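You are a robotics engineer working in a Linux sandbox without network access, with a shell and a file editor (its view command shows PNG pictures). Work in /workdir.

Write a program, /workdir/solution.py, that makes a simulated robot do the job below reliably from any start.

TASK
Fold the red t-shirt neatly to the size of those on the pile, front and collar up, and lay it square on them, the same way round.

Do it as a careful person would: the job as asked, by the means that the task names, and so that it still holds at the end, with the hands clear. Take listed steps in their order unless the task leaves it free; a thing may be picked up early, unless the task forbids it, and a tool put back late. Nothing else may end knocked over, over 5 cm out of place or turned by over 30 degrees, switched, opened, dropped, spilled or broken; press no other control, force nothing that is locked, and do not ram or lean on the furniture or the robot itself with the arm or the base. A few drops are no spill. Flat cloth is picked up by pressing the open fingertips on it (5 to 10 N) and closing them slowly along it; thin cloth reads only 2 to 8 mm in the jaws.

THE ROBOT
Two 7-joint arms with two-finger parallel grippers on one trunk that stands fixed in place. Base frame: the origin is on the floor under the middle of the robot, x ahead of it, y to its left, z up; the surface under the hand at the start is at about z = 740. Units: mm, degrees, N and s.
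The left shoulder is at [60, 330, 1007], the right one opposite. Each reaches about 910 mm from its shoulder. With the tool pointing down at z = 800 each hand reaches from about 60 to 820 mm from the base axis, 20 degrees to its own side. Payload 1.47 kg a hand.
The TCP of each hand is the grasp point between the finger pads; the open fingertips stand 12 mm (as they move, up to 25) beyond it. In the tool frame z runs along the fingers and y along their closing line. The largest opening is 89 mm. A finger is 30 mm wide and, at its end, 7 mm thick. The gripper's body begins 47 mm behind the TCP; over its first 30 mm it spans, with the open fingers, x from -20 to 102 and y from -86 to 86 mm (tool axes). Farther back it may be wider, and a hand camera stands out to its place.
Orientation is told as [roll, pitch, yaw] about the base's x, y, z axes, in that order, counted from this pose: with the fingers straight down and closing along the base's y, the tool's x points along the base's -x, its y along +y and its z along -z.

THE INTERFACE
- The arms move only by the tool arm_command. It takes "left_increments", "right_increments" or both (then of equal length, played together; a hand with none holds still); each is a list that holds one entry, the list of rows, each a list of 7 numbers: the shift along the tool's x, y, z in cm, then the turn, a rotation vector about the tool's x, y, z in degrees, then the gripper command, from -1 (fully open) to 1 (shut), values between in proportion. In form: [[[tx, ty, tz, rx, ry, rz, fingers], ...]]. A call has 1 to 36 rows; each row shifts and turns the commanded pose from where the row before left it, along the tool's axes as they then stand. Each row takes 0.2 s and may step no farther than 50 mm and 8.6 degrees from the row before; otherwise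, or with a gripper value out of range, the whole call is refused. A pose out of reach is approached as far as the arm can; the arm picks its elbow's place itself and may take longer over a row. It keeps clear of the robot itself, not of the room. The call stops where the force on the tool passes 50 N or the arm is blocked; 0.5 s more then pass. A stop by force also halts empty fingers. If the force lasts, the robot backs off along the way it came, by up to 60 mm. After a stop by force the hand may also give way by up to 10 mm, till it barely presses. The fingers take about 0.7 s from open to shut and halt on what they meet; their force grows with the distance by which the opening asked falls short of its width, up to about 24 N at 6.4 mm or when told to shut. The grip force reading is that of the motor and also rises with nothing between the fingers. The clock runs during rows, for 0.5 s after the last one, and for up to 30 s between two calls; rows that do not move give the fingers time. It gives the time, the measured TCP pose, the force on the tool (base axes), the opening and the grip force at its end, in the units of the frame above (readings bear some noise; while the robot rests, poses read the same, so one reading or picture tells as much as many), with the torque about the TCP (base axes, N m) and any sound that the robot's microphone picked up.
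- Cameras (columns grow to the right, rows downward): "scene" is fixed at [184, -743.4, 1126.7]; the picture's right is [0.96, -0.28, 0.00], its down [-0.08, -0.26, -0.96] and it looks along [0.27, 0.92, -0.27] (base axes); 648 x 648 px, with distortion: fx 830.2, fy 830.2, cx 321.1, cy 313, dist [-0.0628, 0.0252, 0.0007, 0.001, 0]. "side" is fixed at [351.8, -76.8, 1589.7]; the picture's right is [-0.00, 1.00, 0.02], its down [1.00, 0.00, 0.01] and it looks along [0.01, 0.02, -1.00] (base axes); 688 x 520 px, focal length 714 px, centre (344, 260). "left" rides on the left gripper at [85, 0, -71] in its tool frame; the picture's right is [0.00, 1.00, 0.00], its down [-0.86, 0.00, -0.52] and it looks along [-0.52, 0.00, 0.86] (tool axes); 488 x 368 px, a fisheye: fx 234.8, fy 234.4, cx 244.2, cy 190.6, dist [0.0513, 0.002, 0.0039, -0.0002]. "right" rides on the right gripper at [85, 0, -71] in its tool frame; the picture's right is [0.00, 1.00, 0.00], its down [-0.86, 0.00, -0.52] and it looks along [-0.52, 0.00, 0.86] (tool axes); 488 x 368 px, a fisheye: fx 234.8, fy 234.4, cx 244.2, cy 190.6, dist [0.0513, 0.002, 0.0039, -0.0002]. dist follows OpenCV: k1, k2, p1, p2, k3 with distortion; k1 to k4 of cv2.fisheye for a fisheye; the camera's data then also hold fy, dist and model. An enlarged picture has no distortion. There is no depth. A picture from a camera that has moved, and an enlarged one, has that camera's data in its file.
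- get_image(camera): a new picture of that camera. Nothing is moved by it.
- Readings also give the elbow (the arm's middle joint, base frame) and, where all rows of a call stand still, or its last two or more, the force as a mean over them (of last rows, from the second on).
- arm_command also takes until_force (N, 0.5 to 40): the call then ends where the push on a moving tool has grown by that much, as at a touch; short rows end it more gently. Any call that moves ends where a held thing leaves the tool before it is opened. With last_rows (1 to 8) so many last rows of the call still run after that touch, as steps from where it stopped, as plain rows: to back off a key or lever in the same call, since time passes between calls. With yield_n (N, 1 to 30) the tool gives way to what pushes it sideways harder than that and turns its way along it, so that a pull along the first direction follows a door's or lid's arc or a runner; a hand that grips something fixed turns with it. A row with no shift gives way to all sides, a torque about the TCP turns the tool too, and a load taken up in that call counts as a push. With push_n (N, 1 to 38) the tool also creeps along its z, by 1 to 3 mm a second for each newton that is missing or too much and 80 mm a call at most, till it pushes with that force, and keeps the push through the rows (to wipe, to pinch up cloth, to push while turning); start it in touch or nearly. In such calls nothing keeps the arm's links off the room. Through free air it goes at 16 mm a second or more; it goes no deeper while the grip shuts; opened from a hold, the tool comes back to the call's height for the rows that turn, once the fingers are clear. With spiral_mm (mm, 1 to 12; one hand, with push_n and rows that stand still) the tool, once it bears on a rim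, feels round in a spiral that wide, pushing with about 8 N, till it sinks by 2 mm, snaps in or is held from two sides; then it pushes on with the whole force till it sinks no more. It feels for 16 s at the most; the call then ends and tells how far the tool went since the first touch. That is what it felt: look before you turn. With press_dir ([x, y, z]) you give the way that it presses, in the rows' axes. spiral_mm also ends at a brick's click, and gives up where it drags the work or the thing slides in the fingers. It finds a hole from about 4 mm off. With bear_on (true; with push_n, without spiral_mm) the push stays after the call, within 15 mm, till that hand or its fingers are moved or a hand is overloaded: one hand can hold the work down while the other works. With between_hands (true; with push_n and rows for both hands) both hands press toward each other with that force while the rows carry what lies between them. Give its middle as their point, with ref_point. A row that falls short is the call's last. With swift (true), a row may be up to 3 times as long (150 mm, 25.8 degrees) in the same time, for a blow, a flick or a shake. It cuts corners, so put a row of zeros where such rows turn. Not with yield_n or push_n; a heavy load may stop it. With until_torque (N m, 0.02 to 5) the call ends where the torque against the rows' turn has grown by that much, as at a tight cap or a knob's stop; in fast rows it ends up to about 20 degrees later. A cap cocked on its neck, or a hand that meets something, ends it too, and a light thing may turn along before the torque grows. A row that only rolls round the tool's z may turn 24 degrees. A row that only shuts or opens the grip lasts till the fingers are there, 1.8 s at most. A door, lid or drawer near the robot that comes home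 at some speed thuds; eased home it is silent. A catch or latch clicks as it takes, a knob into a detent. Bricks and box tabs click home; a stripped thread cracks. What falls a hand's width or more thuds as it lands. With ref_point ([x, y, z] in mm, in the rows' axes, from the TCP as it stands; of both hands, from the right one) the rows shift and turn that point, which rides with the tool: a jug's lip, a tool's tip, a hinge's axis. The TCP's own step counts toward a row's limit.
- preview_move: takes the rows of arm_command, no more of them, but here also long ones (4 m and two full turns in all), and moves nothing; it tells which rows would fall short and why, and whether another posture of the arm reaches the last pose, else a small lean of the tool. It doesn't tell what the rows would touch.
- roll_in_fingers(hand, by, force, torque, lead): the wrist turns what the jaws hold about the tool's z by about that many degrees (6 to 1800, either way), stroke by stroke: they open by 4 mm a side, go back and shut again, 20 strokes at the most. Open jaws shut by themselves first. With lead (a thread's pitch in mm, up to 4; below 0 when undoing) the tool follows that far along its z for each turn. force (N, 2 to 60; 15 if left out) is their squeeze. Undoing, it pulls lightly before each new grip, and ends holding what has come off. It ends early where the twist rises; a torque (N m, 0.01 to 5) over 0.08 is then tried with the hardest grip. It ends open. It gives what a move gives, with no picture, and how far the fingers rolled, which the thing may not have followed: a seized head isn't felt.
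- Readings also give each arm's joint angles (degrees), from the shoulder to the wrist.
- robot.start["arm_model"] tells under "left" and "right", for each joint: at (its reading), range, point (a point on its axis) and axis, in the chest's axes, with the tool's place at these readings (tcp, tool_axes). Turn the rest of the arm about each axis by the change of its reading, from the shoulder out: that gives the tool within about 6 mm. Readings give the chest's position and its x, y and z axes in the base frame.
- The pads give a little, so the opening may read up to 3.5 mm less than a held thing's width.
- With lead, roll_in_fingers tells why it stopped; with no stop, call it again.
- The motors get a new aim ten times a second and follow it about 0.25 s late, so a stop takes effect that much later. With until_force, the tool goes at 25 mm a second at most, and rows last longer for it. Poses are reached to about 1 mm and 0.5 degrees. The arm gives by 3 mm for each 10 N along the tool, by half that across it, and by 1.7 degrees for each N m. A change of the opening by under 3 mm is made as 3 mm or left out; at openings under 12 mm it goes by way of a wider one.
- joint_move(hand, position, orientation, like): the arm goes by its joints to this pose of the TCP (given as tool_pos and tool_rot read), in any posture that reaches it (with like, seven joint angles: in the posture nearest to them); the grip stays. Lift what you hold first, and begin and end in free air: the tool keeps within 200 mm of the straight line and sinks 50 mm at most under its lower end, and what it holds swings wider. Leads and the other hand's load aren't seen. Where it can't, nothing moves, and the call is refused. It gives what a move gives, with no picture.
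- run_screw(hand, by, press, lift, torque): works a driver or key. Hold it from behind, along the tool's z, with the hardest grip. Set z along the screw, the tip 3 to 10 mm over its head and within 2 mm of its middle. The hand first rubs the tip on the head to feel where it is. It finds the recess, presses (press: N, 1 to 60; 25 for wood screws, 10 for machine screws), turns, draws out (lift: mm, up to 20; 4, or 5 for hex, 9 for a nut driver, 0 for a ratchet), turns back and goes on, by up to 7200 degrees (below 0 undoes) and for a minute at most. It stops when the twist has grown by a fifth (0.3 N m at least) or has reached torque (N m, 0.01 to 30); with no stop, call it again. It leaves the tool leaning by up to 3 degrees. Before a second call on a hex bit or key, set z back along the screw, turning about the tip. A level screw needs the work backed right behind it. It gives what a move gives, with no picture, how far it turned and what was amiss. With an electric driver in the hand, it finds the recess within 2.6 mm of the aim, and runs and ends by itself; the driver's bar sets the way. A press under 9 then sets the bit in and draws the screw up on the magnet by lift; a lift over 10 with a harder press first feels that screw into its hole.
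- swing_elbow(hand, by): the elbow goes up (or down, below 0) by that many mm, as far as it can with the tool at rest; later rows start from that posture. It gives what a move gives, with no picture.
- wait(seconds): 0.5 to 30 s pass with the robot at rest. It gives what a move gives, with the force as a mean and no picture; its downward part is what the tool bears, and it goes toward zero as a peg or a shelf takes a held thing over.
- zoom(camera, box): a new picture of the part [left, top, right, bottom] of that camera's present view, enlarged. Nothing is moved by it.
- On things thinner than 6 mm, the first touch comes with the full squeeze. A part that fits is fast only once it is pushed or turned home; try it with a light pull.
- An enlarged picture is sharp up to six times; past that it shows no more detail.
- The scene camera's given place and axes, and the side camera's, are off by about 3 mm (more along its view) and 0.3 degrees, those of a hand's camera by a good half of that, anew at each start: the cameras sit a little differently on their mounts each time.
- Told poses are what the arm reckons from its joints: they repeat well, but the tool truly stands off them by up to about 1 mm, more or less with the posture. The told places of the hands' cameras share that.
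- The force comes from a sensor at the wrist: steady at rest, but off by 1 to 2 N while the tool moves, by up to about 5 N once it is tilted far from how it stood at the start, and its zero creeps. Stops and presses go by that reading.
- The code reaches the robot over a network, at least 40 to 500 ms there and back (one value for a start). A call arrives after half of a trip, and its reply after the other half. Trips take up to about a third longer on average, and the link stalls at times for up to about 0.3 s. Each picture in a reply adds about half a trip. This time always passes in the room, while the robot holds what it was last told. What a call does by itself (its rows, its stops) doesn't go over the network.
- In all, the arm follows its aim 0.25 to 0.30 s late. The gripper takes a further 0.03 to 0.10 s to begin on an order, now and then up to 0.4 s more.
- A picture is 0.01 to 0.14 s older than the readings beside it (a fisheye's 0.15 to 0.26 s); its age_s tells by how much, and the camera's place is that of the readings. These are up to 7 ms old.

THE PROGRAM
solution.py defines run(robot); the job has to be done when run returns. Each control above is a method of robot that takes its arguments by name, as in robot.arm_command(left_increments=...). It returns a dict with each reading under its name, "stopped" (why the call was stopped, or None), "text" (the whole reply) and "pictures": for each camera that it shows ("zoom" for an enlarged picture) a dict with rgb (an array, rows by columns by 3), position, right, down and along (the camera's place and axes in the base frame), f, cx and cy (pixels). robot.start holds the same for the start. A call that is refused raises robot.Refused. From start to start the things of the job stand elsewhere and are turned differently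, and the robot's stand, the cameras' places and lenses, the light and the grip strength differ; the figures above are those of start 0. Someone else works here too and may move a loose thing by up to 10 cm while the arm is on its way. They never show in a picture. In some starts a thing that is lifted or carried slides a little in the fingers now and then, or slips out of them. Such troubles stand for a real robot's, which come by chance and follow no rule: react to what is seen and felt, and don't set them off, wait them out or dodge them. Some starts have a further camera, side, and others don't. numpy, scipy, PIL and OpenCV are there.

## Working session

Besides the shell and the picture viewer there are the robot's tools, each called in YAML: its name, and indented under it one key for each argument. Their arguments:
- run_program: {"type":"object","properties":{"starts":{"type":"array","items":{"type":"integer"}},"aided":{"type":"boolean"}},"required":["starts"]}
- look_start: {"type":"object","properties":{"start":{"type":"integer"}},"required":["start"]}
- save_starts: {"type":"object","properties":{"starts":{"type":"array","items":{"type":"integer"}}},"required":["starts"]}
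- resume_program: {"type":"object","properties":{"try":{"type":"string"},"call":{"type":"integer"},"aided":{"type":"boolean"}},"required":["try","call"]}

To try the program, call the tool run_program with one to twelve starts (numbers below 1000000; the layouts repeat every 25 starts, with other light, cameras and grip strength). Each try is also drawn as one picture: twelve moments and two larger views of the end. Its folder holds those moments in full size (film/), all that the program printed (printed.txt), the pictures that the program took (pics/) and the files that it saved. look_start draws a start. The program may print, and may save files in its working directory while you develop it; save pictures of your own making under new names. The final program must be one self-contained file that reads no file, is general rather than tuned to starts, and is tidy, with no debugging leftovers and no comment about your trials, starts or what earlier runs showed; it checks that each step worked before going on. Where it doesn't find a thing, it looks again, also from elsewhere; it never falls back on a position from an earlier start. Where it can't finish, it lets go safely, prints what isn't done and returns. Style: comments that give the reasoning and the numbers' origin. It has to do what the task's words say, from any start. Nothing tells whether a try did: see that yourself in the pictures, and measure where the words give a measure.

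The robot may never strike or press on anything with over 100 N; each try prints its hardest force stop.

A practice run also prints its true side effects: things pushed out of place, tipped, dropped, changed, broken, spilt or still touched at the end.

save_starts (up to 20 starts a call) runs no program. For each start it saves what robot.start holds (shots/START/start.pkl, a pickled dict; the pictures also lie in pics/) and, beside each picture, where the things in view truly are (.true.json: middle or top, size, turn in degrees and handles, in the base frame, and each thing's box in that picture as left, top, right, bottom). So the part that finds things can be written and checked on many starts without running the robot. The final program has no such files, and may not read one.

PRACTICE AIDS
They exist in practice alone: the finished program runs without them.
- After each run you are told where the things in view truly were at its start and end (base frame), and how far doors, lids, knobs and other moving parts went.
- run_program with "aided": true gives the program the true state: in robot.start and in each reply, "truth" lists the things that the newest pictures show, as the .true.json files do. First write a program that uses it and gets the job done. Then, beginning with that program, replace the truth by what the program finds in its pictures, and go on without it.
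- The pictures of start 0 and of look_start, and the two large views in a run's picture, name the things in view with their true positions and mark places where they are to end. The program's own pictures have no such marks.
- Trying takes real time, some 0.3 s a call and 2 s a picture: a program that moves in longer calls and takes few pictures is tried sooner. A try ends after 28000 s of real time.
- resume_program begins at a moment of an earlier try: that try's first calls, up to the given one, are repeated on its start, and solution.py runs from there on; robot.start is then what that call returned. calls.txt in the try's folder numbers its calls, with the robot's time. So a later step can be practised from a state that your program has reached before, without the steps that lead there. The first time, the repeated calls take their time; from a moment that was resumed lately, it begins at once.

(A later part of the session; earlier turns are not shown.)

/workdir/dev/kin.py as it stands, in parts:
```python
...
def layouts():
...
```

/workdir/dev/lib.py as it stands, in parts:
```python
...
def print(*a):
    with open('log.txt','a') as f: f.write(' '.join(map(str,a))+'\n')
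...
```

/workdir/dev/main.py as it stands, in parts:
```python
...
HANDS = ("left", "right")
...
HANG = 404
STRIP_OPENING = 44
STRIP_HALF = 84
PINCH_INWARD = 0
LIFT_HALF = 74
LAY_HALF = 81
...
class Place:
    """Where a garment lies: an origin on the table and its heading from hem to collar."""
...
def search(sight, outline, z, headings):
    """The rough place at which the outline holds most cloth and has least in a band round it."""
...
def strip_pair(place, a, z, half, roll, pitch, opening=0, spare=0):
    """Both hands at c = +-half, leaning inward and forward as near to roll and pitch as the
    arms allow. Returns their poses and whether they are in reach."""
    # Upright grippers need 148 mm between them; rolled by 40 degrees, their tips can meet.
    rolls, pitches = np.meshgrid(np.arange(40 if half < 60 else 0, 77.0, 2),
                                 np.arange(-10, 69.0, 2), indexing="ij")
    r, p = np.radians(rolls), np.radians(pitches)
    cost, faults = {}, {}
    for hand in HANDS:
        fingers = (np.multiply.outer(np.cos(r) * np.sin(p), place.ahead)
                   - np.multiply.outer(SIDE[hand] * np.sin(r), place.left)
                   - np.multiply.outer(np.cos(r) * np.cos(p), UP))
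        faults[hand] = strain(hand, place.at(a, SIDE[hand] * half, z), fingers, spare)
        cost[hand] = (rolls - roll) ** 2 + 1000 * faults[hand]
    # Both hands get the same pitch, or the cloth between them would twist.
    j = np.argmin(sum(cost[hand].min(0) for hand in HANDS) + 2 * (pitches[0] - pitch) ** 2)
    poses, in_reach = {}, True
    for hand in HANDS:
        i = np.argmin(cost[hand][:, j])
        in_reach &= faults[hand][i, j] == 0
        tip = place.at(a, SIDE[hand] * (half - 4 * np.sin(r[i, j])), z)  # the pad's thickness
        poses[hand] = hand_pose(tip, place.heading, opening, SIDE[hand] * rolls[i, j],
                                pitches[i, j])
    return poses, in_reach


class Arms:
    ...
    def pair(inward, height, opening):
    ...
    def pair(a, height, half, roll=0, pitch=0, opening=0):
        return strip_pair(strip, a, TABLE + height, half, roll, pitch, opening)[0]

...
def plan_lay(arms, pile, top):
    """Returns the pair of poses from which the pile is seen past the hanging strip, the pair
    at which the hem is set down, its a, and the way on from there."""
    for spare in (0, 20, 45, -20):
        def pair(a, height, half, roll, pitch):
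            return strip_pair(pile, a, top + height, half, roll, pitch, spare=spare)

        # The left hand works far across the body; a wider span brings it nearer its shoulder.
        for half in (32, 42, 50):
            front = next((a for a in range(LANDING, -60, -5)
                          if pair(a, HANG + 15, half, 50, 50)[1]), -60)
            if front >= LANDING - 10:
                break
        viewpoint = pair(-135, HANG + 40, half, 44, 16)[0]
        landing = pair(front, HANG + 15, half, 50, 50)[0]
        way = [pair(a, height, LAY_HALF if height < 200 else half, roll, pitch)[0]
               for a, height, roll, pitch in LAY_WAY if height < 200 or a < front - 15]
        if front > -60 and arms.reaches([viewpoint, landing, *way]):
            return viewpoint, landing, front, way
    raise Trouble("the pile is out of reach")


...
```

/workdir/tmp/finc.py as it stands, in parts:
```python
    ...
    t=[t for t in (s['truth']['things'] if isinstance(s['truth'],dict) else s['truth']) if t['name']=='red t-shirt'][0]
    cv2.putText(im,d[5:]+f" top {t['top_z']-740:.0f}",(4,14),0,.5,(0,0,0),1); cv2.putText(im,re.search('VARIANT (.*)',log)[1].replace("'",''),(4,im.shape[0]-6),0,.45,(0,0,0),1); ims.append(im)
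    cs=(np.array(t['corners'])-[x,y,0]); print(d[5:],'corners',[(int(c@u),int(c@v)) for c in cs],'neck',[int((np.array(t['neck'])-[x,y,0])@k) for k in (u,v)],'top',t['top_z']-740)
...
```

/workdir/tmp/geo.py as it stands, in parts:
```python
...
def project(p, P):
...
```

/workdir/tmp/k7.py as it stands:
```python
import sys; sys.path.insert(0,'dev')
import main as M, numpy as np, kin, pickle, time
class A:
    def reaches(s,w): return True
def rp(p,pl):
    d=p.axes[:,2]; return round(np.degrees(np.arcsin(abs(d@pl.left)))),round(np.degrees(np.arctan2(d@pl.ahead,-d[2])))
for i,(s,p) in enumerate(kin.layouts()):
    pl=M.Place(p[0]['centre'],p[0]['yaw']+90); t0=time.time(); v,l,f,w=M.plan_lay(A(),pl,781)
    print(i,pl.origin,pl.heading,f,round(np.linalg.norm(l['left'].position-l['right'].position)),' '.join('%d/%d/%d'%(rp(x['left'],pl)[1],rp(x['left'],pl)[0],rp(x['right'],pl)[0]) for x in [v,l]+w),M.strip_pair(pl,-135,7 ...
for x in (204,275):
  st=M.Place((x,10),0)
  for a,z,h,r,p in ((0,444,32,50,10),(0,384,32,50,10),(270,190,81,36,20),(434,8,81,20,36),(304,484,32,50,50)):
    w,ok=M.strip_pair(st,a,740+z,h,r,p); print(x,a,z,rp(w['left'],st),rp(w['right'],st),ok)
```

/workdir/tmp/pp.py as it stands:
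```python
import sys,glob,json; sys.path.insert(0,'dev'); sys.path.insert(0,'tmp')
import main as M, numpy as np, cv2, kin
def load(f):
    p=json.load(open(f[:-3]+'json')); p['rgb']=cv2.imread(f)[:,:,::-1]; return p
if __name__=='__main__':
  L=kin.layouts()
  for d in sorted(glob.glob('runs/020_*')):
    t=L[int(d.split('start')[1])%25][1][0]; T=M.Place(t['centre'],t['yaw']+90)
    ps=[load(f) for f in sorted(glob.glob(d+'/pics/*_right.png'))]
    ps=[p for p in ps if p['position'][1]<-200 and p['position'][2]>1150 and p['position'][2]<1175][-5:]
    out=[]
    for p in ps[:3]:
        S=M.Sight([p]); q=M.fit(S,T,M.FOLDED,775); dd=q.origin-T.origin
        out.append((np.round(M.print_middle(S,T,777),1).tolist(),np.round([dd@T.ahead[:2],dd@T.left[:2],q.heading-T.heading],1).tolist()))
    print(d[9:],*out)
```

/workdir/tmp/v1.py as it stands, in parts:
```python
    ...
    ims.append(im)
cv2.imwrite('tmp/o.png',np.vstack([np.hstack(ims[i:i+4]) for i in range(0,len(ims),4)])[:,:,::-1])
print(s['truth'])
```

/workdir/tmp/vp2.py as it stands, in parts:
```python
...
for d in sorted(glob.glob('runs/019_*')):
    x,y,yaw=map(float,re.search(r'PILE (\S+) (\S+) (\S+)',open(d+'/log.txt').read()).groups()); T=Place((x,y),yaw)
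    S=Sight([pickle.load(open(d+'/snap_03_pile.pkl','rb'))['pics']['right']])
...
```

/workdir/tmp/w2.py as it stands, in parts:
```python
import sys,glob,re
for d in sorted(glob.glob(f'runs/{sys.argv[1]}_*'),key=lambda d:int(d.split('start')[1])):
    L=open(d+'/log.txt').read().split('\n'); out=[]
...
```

```bash
cd /workdir && python - <<'E'
import sys; sys.path.insert(0,'dev')
import main as M, numpy as np, kin
def rp(p,pl):
    d=p.axes[:,2]; return round(np.degrees(np.arcsin(abs(d@pl.left)))),round(np.degrees(np.arctan2(d@pl.ahead,-d[2])))
for i,(s,p) in enumerate(kin.layouts()):
    pl=M.Place(p[0]['centre'],p[0]['yaw']+90)
    out=[]
    for a in range(-135,-10,20):
        w,ok=M.strip_pair(pl,a,781+444,32,44,16)
        out.append('%d/%d/%d%s'%(rp(w['left'],pl)[1],rp(w['left'],pl)[0],rp(w['right'],pl)[0],'' if ok else 'X'))
    print(i,*out)
E
```

```text
0 20/60/44 20/64/44 24/68/44 24/76/44X 48/72/44 68/64/44X 68/62/44X
1 16/58/44 14/54/44 14/50/44 14/46/44 16/44/44 16/44/44 16/44/44
2 8/58/44 12/54/44 14/50/44 16/44/44 16/44/44 16/46/44 16/48/44
3 16/44/44 16/44/44 16/44/44 16/44/44 16/44/44 16/44/44 16/44/44
4 10/56/44 12/50/44 14/44/44 16/44/44 16/44/44 16/44/44 16/44/44
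5 16/44/44 16/44/44 16/44/44 16/44/44 16/44/44 16/44/44 16/44/44
6 16/46/44 16/46/44 18/46/44 18/48/44 18/50/44 20/52/44 18/56/44
7 16/44/44 16/44/44 16/44/44 16/44/44 16/44/44 16/44/44 16/44/44
8 -10/76/44X -10/60/44 4/68/44 4/56/44 8/52/44 12/48/44 16/46/44
9 16/52/44 14/46/44 16/44/44 16/44/44 16/44/44 16/46/44 18/46/44
10 20/50/44 24/52/44 24/60/44 32/62/44 42/58/44 52/52/44 62/46/44
11 -10/70/76X -10/72/76X -10/72/76X 8/76/40X 16/74/44 18/74/44 20/76/44
12 16/44/44 16/44/44 16/44/44 16/44/44 16/44/44 16/44/44 16/44/44
13 20/66/44 20/68/44 16/72/44 22/74/44 34/76/44 60/76/44X 60/76/44X
14 16/44/44 16/44/44 16/44/44 16/44/44 16/44/44 16/46/44 16/46/44
15 -10/56/62X -10/56/66X -10/54/68X -8/56/72 4/74/42 8/56/44 14/54/44
16 16/44/44 16/44/44 16/44/44 16/44/44 16/44/44 16/44/44 16/44/44
17 -10/76/44X -4/66/44 6/66/44 8/58/44 12/54/44 14/48/44 16/44/44
18 16/44/44 16/44/44 16/44/44 16/44/44 16/46/44 18/50/44 20/54/44
19 16/46/44 16/44/44 16/44/44 16/44/44 16/44/44 16/44/44 16/44/44
20 14/44/54 14/44/50 16/44/46 16/44/44 16/44/44 16/44/44 16/44/44
21 16/44/44 16/44/44 16/44/44 16/44/44 16/44/44 16/44/44 16/44/44
22 2/74/44 6/66/44 8/60/44 10/54/44 16/52/44 20/52/44 20/54/44
23 12/50/44 16/46/44 16/44/44 16/44/44 16/44/44 16/44/44 16/46/44
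24 16/48/44 18/48/44 18/50/44 20/52/44 20/54/44 18/58/44 22/60/44
```

```bash
cd /workdir && python - <<'E'
s=open('dev/main.py').read()
s=s.replace('''    arms allow. Returns their poses and whether they are in reach."""''','''    arms allow. Returns their poses and the squared degrees they are off by, inf out of reach."""''')
s=s.replace('''    j = np.argmin(sum(cost[hand].min(0) for hand in HANDS) + 2 * (pitches[0] - pitch) ** 2)
    poses, in_reach = {}, True
    for hand in HANDS:
        i = np.argmin(cost[hand][:, j])
        in_reach &= faults[hand][i, j] == 0
''','''    costs = sum(cost[hand].min(0) for hand in HANDS) + 2 * (pitches[0] - pitch) ** 2
    j = np.argmin(costs)
    poses, off = {}, costs[j]
    for hand in HANDS:
        i = np.argmin(cost[hand][:, j])
        off = np.inf if faults[hand][i, j] else off
''')
s=s.replace("    return poses, in_reach\n","    return poses, off\n")
s=s.replace('''                          if pair(a, HANG + 15, half, 50, 50)[1]), -60)''','''                          if pair(a, HANG + 15, half, 50, 50)[1] < np.inf), -60)''')
s=s.replace('''        viewpoint = pair(-135, HANG + 40, half, 44, 16)[0]
''','''        # The pile is seen best from its near end, but the arms may be too cramped there.
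        views = {a: pair(a, HANG + 40, half, 44, 16) for a in range(-135, -30, 20)}
        viewpoint = views[min(views, key=lambda a: views[a][1] + 15 * a)][0]
''')
open('dev/main.py','w').write(s)
E
cat > dev/v21.py <<'E'
def variant(rng,robot):
    return [dict(STRIP_HALF=84,STRIP_OPENING=44,PINCH_INWARD=0,LIFT_HALF=74,LAY_HALF=81),
            dict(STRIP_HALF=86,STRIP_OPENING=44,PINCH_INWARD=8,LIFT_HALF=72,LAY_HALF=79),
            dict(STRIP_HALF=91,STRIP_OPENING=34,PINCH_INWARD=12,LIFT_HALF=74,LAY_HALF=80),
            dict(STRIP_HALF=91,STRIP_OPENING=34,PINCH_INWARD=6,LIFT_HALF=79,LAY_HALF=85)][rng.integers(4)]
E
python tmp/k7.py | head -25; cat dev/main.py dev/hook.py dev/v21.py > solution.py
```

```text
0 [ 465. -513.] -7.0 -1 132 18/56/44 64/58/50 10/36/36 12/30/30 20/26/26 288.0
1 [ 344. -378.] 0.0 124 95 16/58/44 50/50/50 42/50/50 22/50/50 10/36/36 10/34/30 20/34/26 196.0
2 [ 404. -424.] 2.0 124 95 8/58/44 50/50/50 42/50/50 22/50/50 10/36/36 10/32/30 18/30/26 324.0
3 [ 432. -365.] -11.0 124 95 16/44/44 50/50/50 42/50/50 22/50/50 10/36/36 12/30/30 20/26/26 0.0
4 [ 440. -375.] 12.0 124 95 10/56/44 50/50/50 42/50/50 22/50/50 10/36/36 12/30/30 20/28/26 216.0
5 [ 415. -363.] -4.0 124 95 16/44/44 50/50/50 42/50/50 22/50/50 10/36/36 12/30/30 20/26/26 0.0
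6 [ 455. -434.] 0.0 119 97 16/46/44 66/60/50 42/50/50 22/50/50 10/36/36 12/30/30 20/26/26 4.0
7 [ 450. -340.] 9.0 124 95 16/44/44 50/50/50 42/50/50 22/50/50 10/36/36 12/30/30 20/26/26 0.0
8 [ 372. -420.] 9.0 124 95 4/56/44 50/50/50 42/50/50 22/50/50 2/50/36 2/46/30 12/44/26 inf
9 [ 423. -411.] 1.0 124 95 16/52/44 50/50/50 42/50/50 22/50/50 10/36/36 12/30/30 20/26/26 64.0
10 [ 546. -434.] -15.0 19 131 18/48/44 68/50/50 26/56/50 10/36/36 12/30/30 20/26/26 68.0
11 [ 432. -511.] 14.0 119 135 18/72/42 68/74/50 42/56/50 22/50/50 -6/36/36 -4/32/30 6/30/26 inf
12 [ 426. -341.] -14.0 124 95 16/44/44 50/50/50 42/50/50 22/50/50 10/36/36 12/30/30 20/26/26 0.0
13 [ 521. -482.] 10.0 29 134 18/60/44 62/70/50 22/50/50 10/36/36 12/30/30 20/28/26 516.0
14 [ 544. -336.] 19.0 124 95 16/44/44 50/50/50 42/50/50 22/50/50 10/36/36 12/30/30 20/26/26 0.0
15 [ 433. -437.] 24.0 124 95 8/56/44 50/50/50 42/50/50 16/52/50 -10/30/36 -6/24/30 4/18/26 inf
16 [ 423. -307.] 9.0 124 95 16/44/44 50/50/50 42/50/50 22/50/50 10/36/36 12/30/30 20/26/26 0.0
17 [ 392. -316.] 27.0 124 95 8/58/44 50/50/50 42/50/50 22/50/50 0/44/36 4/46/30 12/42/26 inf
18 [ 414. -414.] -18.0 119 94 16/44/44 68/48/50 42/50/50 22/50/50 10/36/36 12/30/30 20/26/26 0.0
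19 [ 344. -318.] 3.0 124 95 16/46/44 50/50/50 42/50/50 22/50/50 10/36/36 12/30/30 20/26/26 4.0
20 [ 375. -321.] -16.0 124 95 14/44/54 50/50/50 42/50/50 22/50/50 10/36/36 12/30/30 10/26/30 108.0
21 [ 374. -400.] -16.0 124 95 16/44/44 50/50/50 42/50/50 22/50/50 10/36/36 12/30/30 20/26/26 0.0
22 [ 361. -476.] -4.0 124 97 6/66/44 60/62/50 42/50/50 22/50/50 6/46/36 6/42/30 14/38/26 1292.0
23 [ 479. -378.] 14.0 124 95 12/50/44 50/50/50 42/50/50 22/50/50 10/36/36 12/30/30 20/26/26 68.0
24 [ 508. -425.] 4.0 114 133 16/44/44 64/60/50 42/50/50 22/50/50 10/36/36 12/30/30 20/26/26 16.0
```

run_program:
  starts: [40008,41011,42015,43017,44022,45000,46010,47013,48001,49003,50020,51024]

```text
start 40008: the program ran to its end; ended at 143 s after 84 calls; force stops 0; side effects: none; picture: runs/021_start40008/film.png
truly, at the start (base frame, mm): red t-shirt middle [529.0, 61.0, 742.0], its own corners (two of the hem, then the upper outer ends) [[251.0, 214.0, 742.0], [291.0, -149.0, 743.0], [685.0, -198.0, 743.0], [625.0, 348.0, 742.0]], the middle of its top edge [752.0, 86.0, 742.0], 100% lying open; folded red t-shirt middle [372.0, -420.0, 771.0], turned -81.0 degrees; folded red t-shirt middle [384.0, -409.0, 750.0], turned -84.0 degrees
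truly, at the end (base frame, mm): red t-shirt middle [360.0, -417.0, 795.0], its own corners (two of the hem, then the upper outer ends) [[453.0, -344.0, 788.0], [477.0, -448.0, 789.0], [346.0, -464.0, 790.0], [314.0, -372.0, 790.0]], the middle of its top edge [485.0, -399.0, 783.0], 29% lying open; folded red t-shirt middle [372.0, -420.0, 771.0], turned -81.0 degrees; folded red t-shirt middle [384.0, -409.0, 750.0], turned -84.0 degrees
The shirt lies folded on the pile.

start 41011: the program ran to its end; ended at 177 s after 85 calls; force stops 0; side effects: none; picture: runs/021_start41011/film.png
truly, at the start (base frame, mm): red t-shirt middle [484.0, -63.0, 742.0], its own corners (two of the hem, then the upper outer ends) [[222.0, 117.0, 742.0], [226.0, -248.0, 743.0], [614.0, -336.0, 743.0], [608.0, 213.0, 743.0]], the middle of its top edge [708.0, -60.0, 742.0], 100% lying open; folded red t-shirt middle [432.0, -511.0, 771.0], turned -76.0 degrees; folded red t-shirt middle [442.0, -498.0, 750.0], turned -79.0 degrees
truly, at the end (base frame, mm): red t-shirt middle [418.0, -513.0, 792.0], its own corners (two of the hem, then the upper outer ends) [[491.0, -372.0, 742.0], [539.0, -539.0, 789.0], [391.0, -578.0, 791.0], [350.0, -451.0, 787.0]], the middle of its top edge [540.0, -489.0, 783.0], 32% lying open; folded red t-shirt middle [432.0, -511.0, 771.0], turned -76.0 degrees; folded red t-shirt middle [442.0, -498.0, 750.0], turned -79.0 degrees
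The shirt lies folded on the pile.

start 42015: the program ran to its end; ended at 164 s after 84 calls; force stops 0; side effects: none; picture: runs/021_start42015/film.png
truly, at the start (base frame, mm): red t-shirt middle [504.0, 41.0, 742.0], its own corners (two of the hem, then the upper outer ends) [[240.0, 217.0, 742.0], [249.0, -147.0, 743.0], [638.0, -230.0, 743.0], [624.0, 319.0, 743.0]], the middle of its top edge [728.0, 47.0, 742.0], 100% lying open; folded red t-shirt middle [433.0, -437.0, 771.0], turned -66.0 degrees; folded red t-shirt middle [441.0, -428.0, 750.0], turned -69.0 degrees
truly, at the end (base frame, mm): red t-shirt middle [420.0, -443.0, 794.0], its own corners (two of the hem, then the upper outer ends) [[477.0, -317.0, 788.0], [545.0, -466.0, 791.0], [421.0, -509.0, 790.0], [358.0, -394.0, 791.0]], the middle of its top edge [539.0, -379.0, 782.0], 31% lying open; folded red t-shirt middle [433.0, -437.0, 771.0], turned -66.0 degrees; folded red t-shirt middle [441.0, -428.0, 750.0], turned -69.0 degrees
The shirt lies folded on the pile.

start 43017: the program ran to its end; ended at 214 s after 134 calls; force stops 0; side effects: none; picture: runs/021_start43017/film.png
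truly, at the start (base frame, mm): red t-shirt middle [525.0, 170.0, 742.0], its own corners (two of the hem, then the upper outer ends) [[248.0, 325.0, 742.0], [285.0, -38.0, 743.0], [679.0, -90.0, 743.0], [623.0, 456.0, 743.0]], the middle of its top edge [748.0, 193.0, 742.0], 100% lying open; folded red t-shirt middle [392.0, -316.0, 771.0], turned -63.0 degrees; folded red t-shirt middle [399.0, -308.0, 750.0], turned -66.0 degrees
truly, at the end (base frame, mm): red t-shirt middle [383.0, -322.0, 796.0], its own corners (two of the hem, then the upper outer ends) [[442.0, -218.0, 788.0], [489.0, -311.0, 790.0], [394.0, -388.0, 790.0], [317.0, -283.0, 793.0]], the middle of its top edge [490.0, -258.0, 783.0], 29% lying open; folded red t-shirt middle [392.0, -316.0, 771.0], turned -63.0 degrees; folded red t-shirt middle [399.0, -308.0, 750.0], turned -66.0 degrees
The shirt lies folded on the pile.

start 44022: the program ran to its end; ended at 163 s after 84 calls; force stops 0; side effects: none; picture: runs/021_start44022/film.png
truly, at the start (base frame, mm): red t-shirt middle [470.0, -11.0, 742.0], its own corners (two of the hem, then the upper outer ends) [[212.0, 174.0, 742.0], [209.0, -191.0, 743.0], [595.0, -286.0, 743.0], [599.0, 262.0, 743.0]], the middle of its top edge [694.0, -13.0, 742.0], 100% lying open; folded red t-shirt middle [361.0, -476.0, 771.0], turned -94.0 degrees; folded red t-shirt middle [371.0, -477.0, 750.0], turned -97.0 degrees
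truly, at the end (base frame, mm): red t-shirt middle [357.0, -480.0, 795.0], its own corners (two of the hem, then the upper outer ends) [[469.0, -428.0, 790.0], [470.0, -535.0, 787.0], [320.0, -535.0, 790.0], [328.0, -423.0, 790.0]], the middle of its top edge [482.0, -490.0, 781.0], 29% lying open; folded red t-shirt middle [361.0, -476.0, 771.0], turned -94.0 degrees; folded red t-shirt middle [371.0, -477.0, 750.0], turned -97.0 degrees
The shirt lies folded on the pile.

start 45000: the program ran to its end; ended at 177 s after 85 calls; force stops 0; side effects: none; picture: runs/021_start45000/film.png
truly, at the start (base frame, mm): red t-shirt middle [487.0, -90.0, 742.0], its own corners (two of the hem, then the upper outer ends) [[227.0, 92.0, 742.0], [227.0, -272.0, 743.0], [614.0, -364.0, 743.0], [614.0, 185.0, 743.0]], the middle of its top edge [711.0, -90.0, 742.0], 100% lying open; folded red t-shirt middle [465.0, -513.0, 771.0], turned -97.0 degrees; folded red t-shirt middle [474.0, -516.0, 750.0], turned -100.0 degrees
truly, at the end (base frame, mm): red t-shirt middle [444.0, -511.0, 793.0], its own corners (two of the hem, then the upper outer ends) [[545.0, -409.0, 792.0], [509.0, -571.0, 795.0], [429.0, -566.0, 791.0], [454.0, -456.0, 786.0]], the middle of its top edge [584.0, -532.0, 783.0], 33% lying open; folded red t-shirt middle [465.0, -513.0, 771.0], turned -97.0 degrees; folded red t-shirt middle [474.0, -516.0, 750.0], turned -100.0 degrees
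The shirt lies folded on the pile.

start 46010: the program ran to its end; ended at 173 s after 85 calls; force stops 0; side effects: none; picture: runs/021_start46010/film.png
truly, at the start (base frame, mm): red t-shirt middle [498.0, 42.0, 742.0], its own corners (two of the hem, then the upper outer ends) [[244.0, 233.0, 742.0], [233.0, -132.0, 743.0], [616.0, -236.0, 743.0], [634.0, 312.0, 743.0]], the middle of its top edge [722.0, 35.0, 742.0], 100% lying open; folded red t-shirt middle [546.0, -434.0, 771.0], turned -105.0 degrees; folded red t-shirt middle [556.0, -436.0, 750.0], turned -107.0 degrees
truly, at the end (base frame, mm): red t-shirt middle [537.0, -427.0, 797.0], its own corners (two of the hem, then the upper outer ends) [[642.0, -408.0, 787.0], [616.0, -516.0, 789.0], [515.0, -481.0, 790.0], [531.0, -374.0, 790.0]], the middle of its top edge [658.0, -455.0, 783.0], 29% lying open; folded red t-shirt middle [546.0, -434.0, 771.0], turned -105.0 degrees; folded red t-shirt middle [556.0, -436.0, 750.0], turned -107.0 degrees
The shirt lies folded on the pile.

start 47013: the program ran to its end; ended at 150 s after 85 calls; force stops 0; side effects: none; picture: runs/021_start47013/film.png
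truly, at the start (base frame, mm): red t-shirt middle [482.0, -8.0, 742.0], its own corners (two of the hem, then the upper outer ends) [[217.0, 167.0, 742.0], [228.0, -198.0, 743.0], [618.0, -278.0, 743.0], [600.0, 271.0, 743.0]], the middle of its top edge [706.0, 0.0, 742.0], 100% lying open; folded red t-shirt middle [521.0, -482.0, 771.0], turned -80.0 degrees; folded red t-shirt middle [533.0, -470.0, 750.0], turned -83.0 degrees
truly, at the end (base frame, mm): red t-shirt middle [511.0, -485.0, 796.0], its own corners (two of the hem, then the upper outer ends) [[597.0, -416.0, 795.0], [603.0, -490.0, 788.0], [500.0, -544.0, 790.0], [488.0, -418.0, 790.0]], the middle of its top edge [630.0, -465.0, 784.0], 28% lying open; folded red t-shirt middle [521.0, -482.0, 771.0], turned -80.0 degrees; folded red t-shirt middle [533.0, -470.0, 750.0], turned -83.0 degrees
The shirt lies folded on the pile.

start 48001: the program ran to its end; ended at 200 s after 109 calls; force stops 0; side effects: none; picture: runs/021_start48001/film.png
truly, at the start (base frame, mm): red t-shirt middle [492.0, 83.0, 742.0], its own corners (two of the hem, then the upper outer ends) [[214.0, 236.0, 742.0], [254.0, -127.0, 743.0], [648.0, -176.0, 743.0], [588.0, 370.0, 743.0]], the middle of its top edge [715.0, 108.0, 742.0], 100% lying open; folded red t-shirt middle [344.0, -378.0, 771.0], turned -90.0 degrees; folded red t-shirt middle [353.0, -374.0, 750.0], turned -93.0 degrees
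truly, at the end (base frame, mm): red t-shirt middle [334.0, -384.0, 796.0], its own corners (two of the hem, then the upper outer ends) [[447.0, -314.0, 788.0], [436.0, -429.0, 791.0], [316.0, -446.0, 790.0], [305.0, -316.0, 790.0]], the middle of its top edge [455.0, -372.0, 783.0], 28% lying open; folded red t-shirt middle [344.0, -378.0, 771.0], turned -90.0 degrees; folded red t-shirt middle [353.0, -374.0, 750.0], turned -93.0 degrees
The shirt lies folded on the pile.

start 49003: the program ran to its end; ended at 143 s after 84 calls; force stops 0; side effects: none; picture: runs/021_start49003/film.png
truly, at the start (base frame, mm): red t-shirt middle [522.0, 91.0, 742.0], its own corners (two of the hem, then the upper outer ends) [[260.0, 271.0, 742.0], [264.0, -94.0, 743.0], [652.0, -182.0, 743.0], [646.0, 367.0, 743.0]], the middle of its top edge [746.0, 94.0, 742.0], 100% lying open; folded red t-shirt middle [432.0, -365.0, 771.0], turned -101.0 degrees; folded red t-shirt middle [441.0, -368.0, 750.0], turned -104.0 degrees
truly, at the end (base frame, mm): red t-shirt middle [427.0, -362.0, 795.0], its own corners (two of the hem, then the upper outer ends) [[547.0, -312.0, 788.0], [520.0, -428.0, 793.0], [389.0, -432.0, 789.0], [413.0, -300.0, 792.0]], the middle of its top edge [547.0, -378.0, 782.0], 29% lying open; folded red t-shirt middle [432.0, -365.0, 771.0], turned -101.0 degrees; folded red t-shirt middle [441.0, -368.0, 750.0], turned -104.0 degrees
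The shirt lies folded on the pile.

start 50020: the program ran to its end; ended at 147 s after 84 calls; force stops 0; side effects: none; picture: runs/021_start50020/film.png
truly, at the start (base frame, mm): red t-shirt middle [497.0, 132.0, 742.0], its own corners (two of the hem, then the upper outer ends) [[239.0, 317.0, 742.0], [236.0, -48.0, 743.0], [621.0, -144.0, 743.0], [626.0, 405.0, 743.0]], the middle of its top edge [721.0, 130.0, 742.0], 100% lying open; folded red t-shirt middle [375.0, -321.0, 771.0], turned -106.0 degrees; folded red t-shirt middle [385.0, -321.0, 750.0], turned -109.0 degrees
truly, at the end (base frame, mm): red t-shirt middle [366.0, -318.0, 796.0], its own corners (two of the hem, then the upper outer ends) [[491.0, -275.0, 791.0], [463.0, -382.0, 789.0], [312.0, -404.0, 792.0], [352.0, -250.0, 795.0]], the middle of its top edge [487.0, -345.0, 783.0], 29% lying open; folded red t-shirt middle [375.0, -321.0, 771.0], turned -106.0 degrees; folded red t-shirt middle [385.0, -321.0, 750.0], turned -109.0 degrees
The shirt lies folded on the pile.

start 51024: the program ran to its end; ended at 148 s after 84 calls; force stops 0; side effects: none; picture: runs/021_start51024/film.png
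truly, at the start (base frame, mm): red t-shirt middle [496.0, 65.0, 742.0], its own corners (two of the hem, then the upper outer ends) [[221.0, 223.0, 742.0], [254.0, -140.0, 743.0], [647.0, -197.0, 743.0], [598.0, 350.0, 743.0]], the middle of its top edge [719.0, 85.0, 742.0], 100% lying open; folded red t-shirt middle [508.0, -425.0, 771.0], turned -86.0 degrees; folded red t-shirt middle [519.0, -418.0, 750.0], turned -89.0 degrees
truly, at the end (base frame, mm): red t-shirt middle [500.0, -419.0, 796.0], its own corners (two of the hem, then the upper outer ends) [[608.0, -348.0, 792.0], [607.0, -448.0, 798.0], [470.0, -482.0, 790.0], [483.0, -363.0, 790.0]], the middle of its top edge [620.0, -408.0, 783.0], 28% lying open; folded red t-shirt middle [508.0, -425.0, 771.0], turned -86.0 degrees; folded red t-shirt middle [519.0, -418.0, 750.0], turned -89.0 degrees
The shirt lies folded on the pile.
```

```bash
cd /workdir && cat > tmp/fin.py <<'E'
import sys,glob,re,os; sys.path.insert(0,'tmp')
from geo import *; import pickle
from pp import load,kin
L=kin.layouts()
# fin.py RUN : end pictures in the pile's frame, with the pile's box and the +-25 mm boxes
ims=[]; res=float(sys.argv[2]) if len(sys.argv)>2 else .8
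for d in sorted(glob.glob(f'runs/{sys.argv[1]}_*'),key=lambda d:int(d.split('start')[1])):
    fs=sorted(glob.glob(d+'/snap_*_d.pkl'))
    if fs: p=pickle.load(open(fs[-1],'rb'))['pics']['right']
    else: p=load(sorted(glob.glob(d+'/pics/*_right.png'))[-1])
    log=open(d+'/log.txt').read() if os.path.exists(d+'/log.txt') else ''
    t=L[int(d.split('start')[1])%25][1][0]; x,y=t['centre'][:2]; yaw=t['yaw']+90
    u=np.array([np.cos(np.radians(yaw)),np.sin(np.radians(yaw)),0]); v=np.array([-u[1],u[0],0])
    A,C=np.meshgrid(np.arange(185,-185,-res),np.arange(185,-185,-res),indexing='ij'); P=np.array([x,y,803])+A[...,None]*u+C[...,None]*v
    U,V,ok=project(p,P); im=cv2.remap(np.ascontiguousarray(p['rgb']),U.astype('f4'),V.astype('f4'),cv2.INTER_CUBIC); n=len(im)
    im=np.clip(im*(150/np.median(im[int(n*.3):int(n*.45),int(n*.4):int(n*.6),0])),0,255).astype('u1')
    for m,col in ((0,(0,255,0)),(25,(0,120,255))):
        for sa in (1,-1):
            for sc in (1,-1):
                q=lambda a,c:(int((185-c)/res),int((185-a)/res)); a,c=sa*(122+m),sc*(107.5+m)
                cv2.line(im,q(a,c),q(a-sa*20,c),col,1); cv2.line(im,q(a,c),q(a,c-sc*20),col,1)
    cv2.putText(im,d[5:],(4,14),0,.5,(0,0,0),1)
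    if log: cv2.putText(im,' '.join(re.findall(r': ([^,}]+)',re.search('VARIANT (.*)',log)[1])),(4,im.shape[0]-6),0,.5,(0,0,0),1)
    ims.append(im)
while len(ims)%4: ims.append(ims[0]*0)
cv2.imwrite('tmp/o.png',np.vstack([np.hstack(ims[i:i+4]) for i in range(0,len(ims),4)])[:,:,::-1])
E
cat > tmp/w3.py <<'E'
import sys,glob,re
# w3.py RUN : hold widths, half span and tension from the strip's pinch on
for d in sorted(glob.glob(f'runs/{sys.argv[1]}_*'),key=lambda d:int(d.split('start')[1])):
    L=open(d+'/log.txt').read().split('\n'); ks=[i for i,l in enumerate(L) if l.startswith('STRIP')]
    if not ks: print(d,'no strip'); continue
    for k in ks:
        out=[]
        for l in L[k:]:
            if 'arm_c' not in l: continue
            w=list(map(float,re.findall(r'w=([\d.]+)',l))); F=[eval(x) for x in re.findall(r'F=(\[.*?\])',l)]; p=[eval(x) for x in re.findall(r'\| (\[.*?\])',l)]
            if w[0]>20:
                if out: break
                continue
            out.append(f"{w[0]}/{w[1]} T{(F[1][1]-F[0][1])/2:.0f}"+(f" h{((p[0][0]-p[1][0])**2+(p[0][1]-p[1][1])**2)**.5/2:.0f}" if not out else ''))
        print(d[9:].ljust(11),' '.join(re.findall(r': ([^,}]+)',L[0])),'|',' | '.join(out))
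E
python tmp/fin.py 021; python tmp/w3.py 021; grep -h -E "PEEK|PRINT|END|PILE|SHIRT|TAKEN|PUTBACK" runs/021_start43017/log.txt runs/021_start48001/log.txt; grep -E "PEEK" runs/021_*/log.txt
```

```text
start40008  86 44 8 72 79 | 7.7/6.4 T2 h73 | 6.8/5.9 T1 | 6.4/5.9 T-0 | 6.4/5.9 T-0 | 6.4/5.5 T-0 | 6.4/5.5 T-0 | 6.4/5.5 T1 | 6.4/5.5 T1 | 6.8/5.5 T1
start41011  91 34 6 79 85 | 7.1/6.5 T1 h86 | 4.1/6.5 T0 | 4.1/5.1 T-1 | 4.1/4.8 T-1 | 4.1/4.8 T-1 | 4.1/4.8 T-1 | 4.1/4.8 T0 | 4.1/4.8 T0 | 4.1/4.8 T-0
start42015  91 34 12 74 80 | 6.5/7.1 T-2 h81 | 6.5/6.5 T0 | 6.1/6.5 T-0 | 4.8/6.5 T-0 | 4.8/6.1 T0 | 4.8/6.1 T0 | 4.8/6.1 T-0 | 4.8/6.1 T-0 | 4.8/6.1 T0
start43017  91 34 12 74 80 | 4.1/6.7 T-2 h82
start43017  91 34 12 74 80 | 4.1/5.5 T-2 h76
start43017  91 34 12 74 80 | 4.1/6.1 T-2 h71 | 4.1/6.1 T-0 | 4.1/6.1 T0 | 4.1/6.1 T0 | 4.1/5.5 T0 | 4.1/5.5 T0 | 4.1/5.5 T1 | 4.1/5.5 T1 | 4.1/5.5 T1
start44022  91 34 6 79 85 | 6.6/6.3 T0 h82 | 4.9/5.9 T0 | 4.5/5.2 T-0 | 4.5/5.2 T0 | 4.5/5.2 T0 | 4.5/5.2 T-0 | 4.5/5.2 T1 | 4.5/4.9 T1 | 4.5/4.9 T1
start45000  84 44 0 74 81 | 8.1/7.5 T5 h78 | 7.3/7.3 T3 | 6.8/6.8 T0 | 6.8/6.8 T-0 | 6.8/6.8 T0 | 6.8/6.8 T0 | 6.8/6.8 T0 | 6.8/7.3 T3 | 6.8/7.3 T3 | 6.8/7.3 T3
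start46010  84 44 0 74 81 | 8.0/8.0 T6 h77 | 7.5/7.2 T5 | 7.2/6.5 T0 | 7.2/6.5 T0 | 6.8/6.5 T0 | 6.8/6.5 T0 | 6.8/6.5 T0 | 7.2/6.5 T4 | 7.2/6.8 T6 | 7.5/7.2 T6
start47013  84 44 0 74 81 | 7.0/7.4 T5 h78 | 6.6/7.0 T3 | 6.2/6.6 T1 | 6.2/6.6 T1 | 6.2/6.2 T1 | 6.2/6.2 T1 | 6.2/6.2 T1 | 6.2/6.6 T4 | 6.2/6.6 T4 | 6.2/6.6 T4
start48001  91 34 6 79 85 | 5.3/6.0 T1 h84
start48001  91 34 6 79 85 | 6.0/6.0 T1 h79 | 5.6/6.0 T1 | 5.6/5.6 T-1 | 5.3/5.6 T-0 | 5.3/5.6 T-1 | 5.3/5.6 T-1 | 4.8/5.6 T2 | 4.8/5.6 T2 | 4.8/5.6 T3
start49003  91 34 6 79 85 | 6.2/6.2 T1 h82 | 5.1/5.9 T0 | 4.7/5.1 T0 | 4.7/5.1 T0 | 4.7/5.1 T0 | 4.7/5.1 T0 | 4.7/5.1 T1 | 4.7/5.1 T1 | 4.7/5.1 T1
start50020  91 34 6 79 85 | 6.5/6.7 T0 h85 | 6.5/6.5 T-0 | 6.0/6.0 T-1 | 6.0/6.0 T-0 | 5.5/6.0 T-1 | 5.5/6.0 T-1 | 5.5/5.5 T0 | 5.5/5.5 T0 | 5.3/5.5 T-0
start51024  86 44 8 72 79 | 8.0/6.1 T3 h79 | 6.7/4.8 T1 | 6.7/4.8 T2 | 6.7/4.8 T1 | 6.3/4.8 T2 | 6.3/4.8 T2 | 6.3/4.4 T2 | 6.3/4.4 T2 | 6.7/4.4 T3
SHIRT [268.5, 145.2] 5.5 () None
SHIRT [277.4, -21.5] 6.0 (-1,) None
SHIRT [271.2, -16.7] 6.3 (1, -1) None
  PRINT [-61.8, 2.0]
PILE 390.46152361963243 -314.02635961129874 27.350385801880094 776 None
TAKEN False None
SHIRT [272.2, -17.5] 6.4 (1, -1) None
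  PRINT [-61.5, 8.1]
PILE 390.5599894963436 -314.34863698650037 27.675419685308498 776 None
TAKEN False None
SHIRT [277.1, -16.8] 6.5 (1, -1) None
  PRINT [-62.1, 2.0]
PILE 390.4388556508371 -314.2747483030535 27.325453700454887 777 None
TAKEN True None
  PEEK [-0.2, 1.9] 0.2
  PRINT [-47.1, -1.2]
END [] None
SHIRT [235.2, 54.2] 6.3 () None
SHIRT [241.5, -24.3] 5.9 (-1,) None
SHIRT [239.2, -22.4] 6.3 (1, -1) None
  PRINT [-60.2, 1.9]
PILE 343.6350277300403 -376.19661219374154 0.24387830269301958 778 None
TAKEN False None
SHIRT [241.0, -21.6] 6.2 (1, -1) None
  PRINT [-60.9, 1.9]
PILE 343.8192617590636 -376.11445114383565 0.3070220157909773 777 None
TAKEN True None
  PEEK [-1.7, 0.2] -0.2
  PRINT [-51.7, -4.9]
END [] None
runs/021_start40008/log.txt:  PEEK [0.8, -1.7] -0.1
runs/021_start41011/log.txt:  PEEK [2.1, -1.5] 0.0
runs/021_start42015/log.txt:  PEEK [0.9, 0.0] -0.2
runs/021_start43017/log.txt:  PEEK [-0.2, 1.9] 0.2
runs/021_start44022/log.txt:  PEEK [-1.3, 0.3] -0.3
runs/021_start45000/log.txt:  PEEK [1.5, 1.2] 0.2
runs/021_start46010/log.txt:  PEEK [-1.7, -0.3] 0.1
runs/021_start47013/log.txt:  PEEK [0.8, 0.3] -0.6
runs/021_start48001/log.txt:  PEEK [-1.7, 0.2] -0.2
runs/021_start49003/log.txt:  PEEK [-2.1, -2.1] -0.1
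runs/021_start50020/log.txt:  PEEK [-0.9, -3.7] -0.4
runs/021_start51024/log.txt:  PEEK [0.6, 0.2] 0.4
```

View /workdir/tmp/o.png

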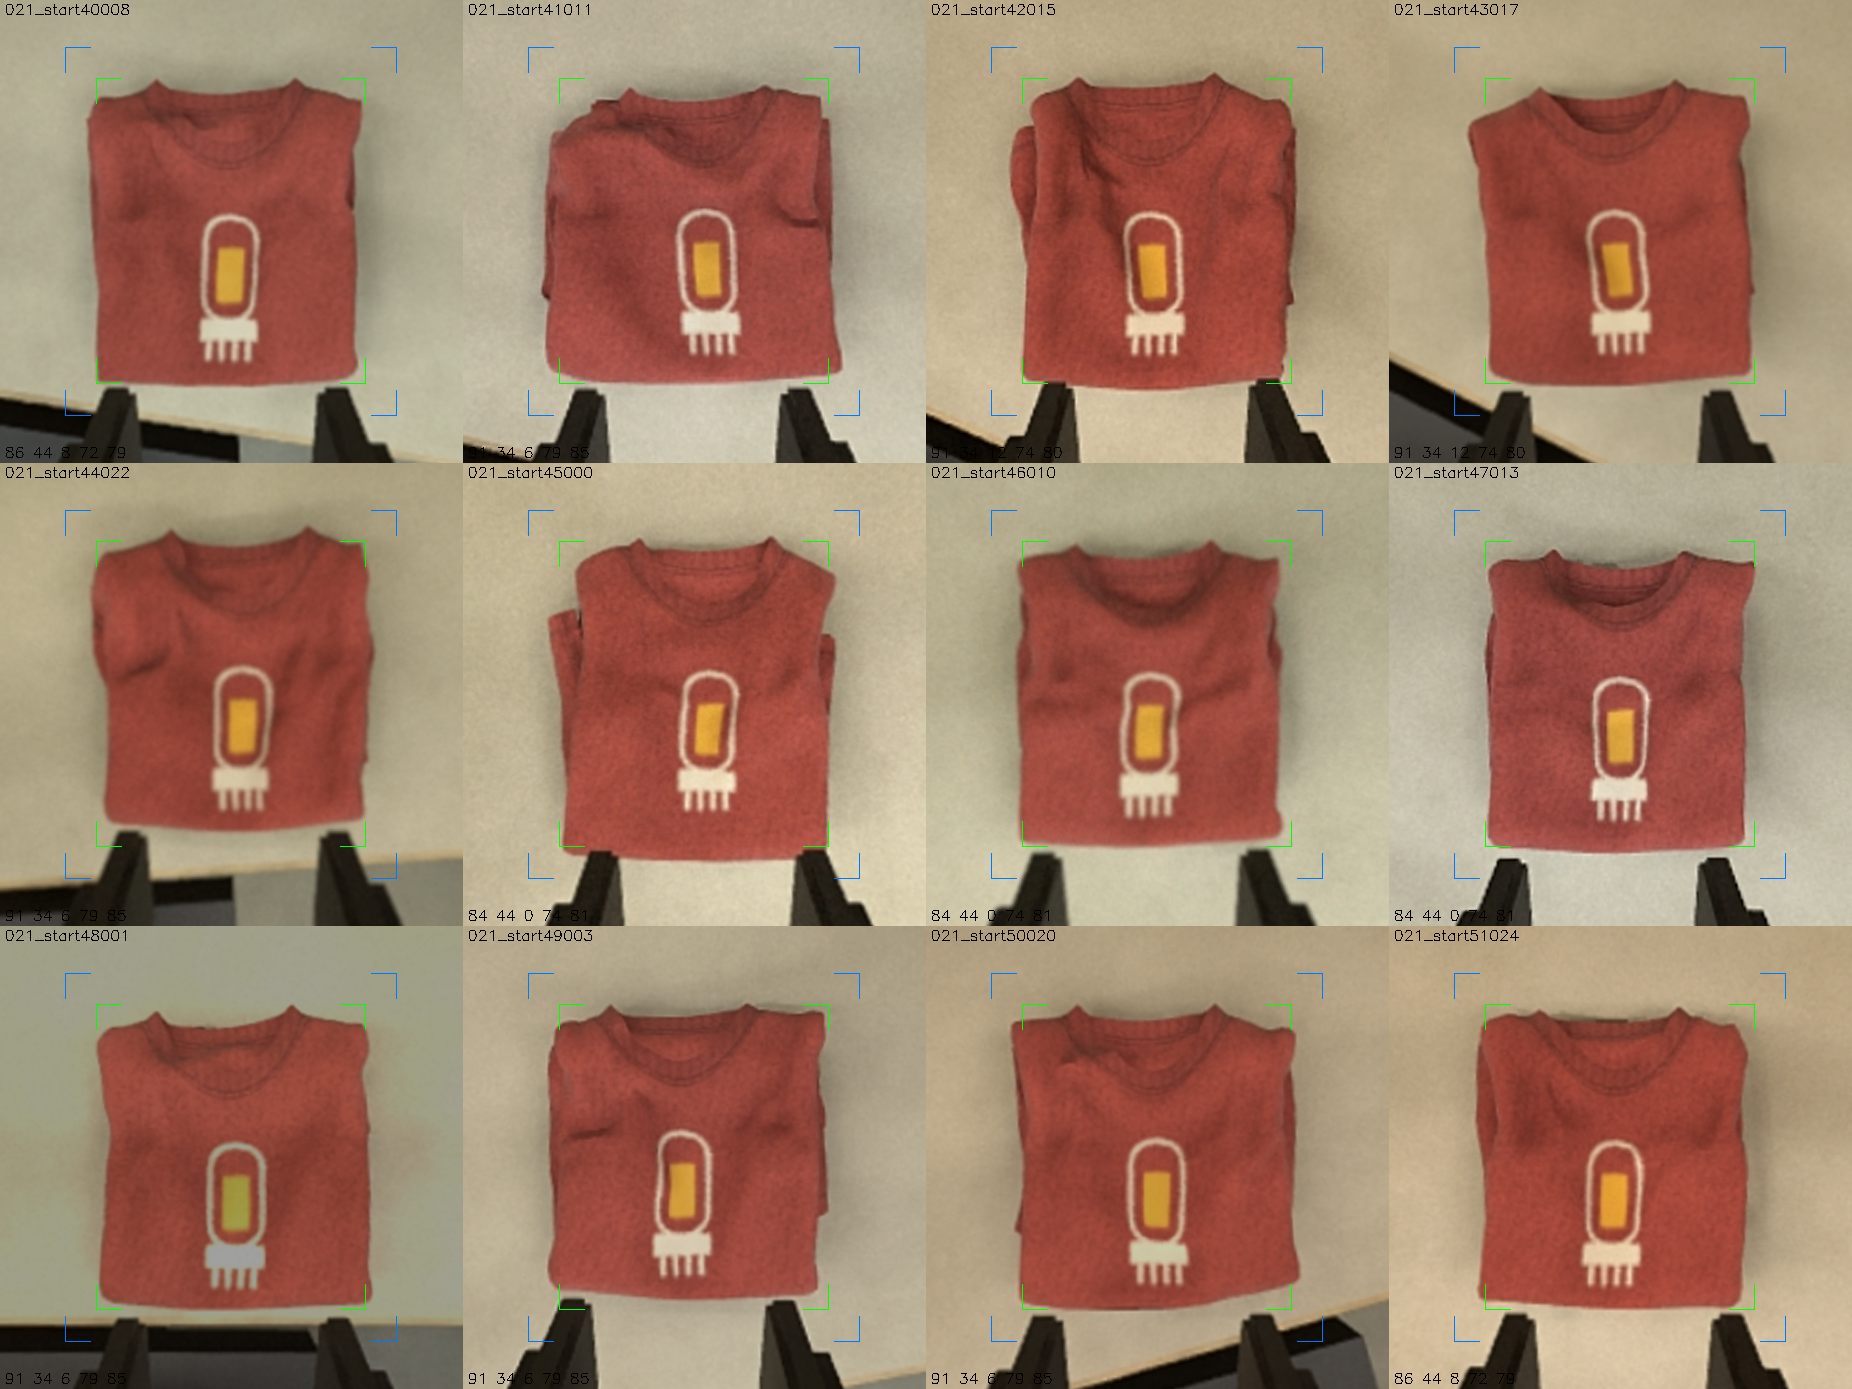

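```bash
cd /workdir && cat tmp/m2.py; python tmp/m2.py 'runs/021_*/snap_*_hem.pkl' left,right 4
```

```text
import pickle,cv2,glob,numpy as np,sys
# m2.py glob cams ncol
ims=[]
for f in sorted(sum([glob.glob(g) for g in sys.argv[1].split(',')],[])):
    s=pickle.load(open(f,'rb'))
    for c in sys.argv[2].split(','):
        if c not in s['pics']: continue
        im=s['pics'][c]['rgb']; k=min(480/im.shape[1],365/im.shape[0]); im=cv2.resize(im,None,fx=k,fy=k,interpolation=cv2.INTER_AREA); t=np.zeros((365,480,3),np.uint8); t[:im.shape[0],:im.shape[1]]=im; cv2.putText(t,f[5:].replace('/snap','')[:-4]+' '+c,(3,14),0,.5,(0,255,255),1); ims.append(t)
n=int(sys.argv[3]) if len(sys.argv)>3 else 4
while len(ims)%n: ims.append(ims[0]*0)
cv2.imwrite('tmp/s.png',np.vstack([np.hstack(ims[i:i+n]) for i in range(0,len(ims),n)])[:,:,::-1])
```

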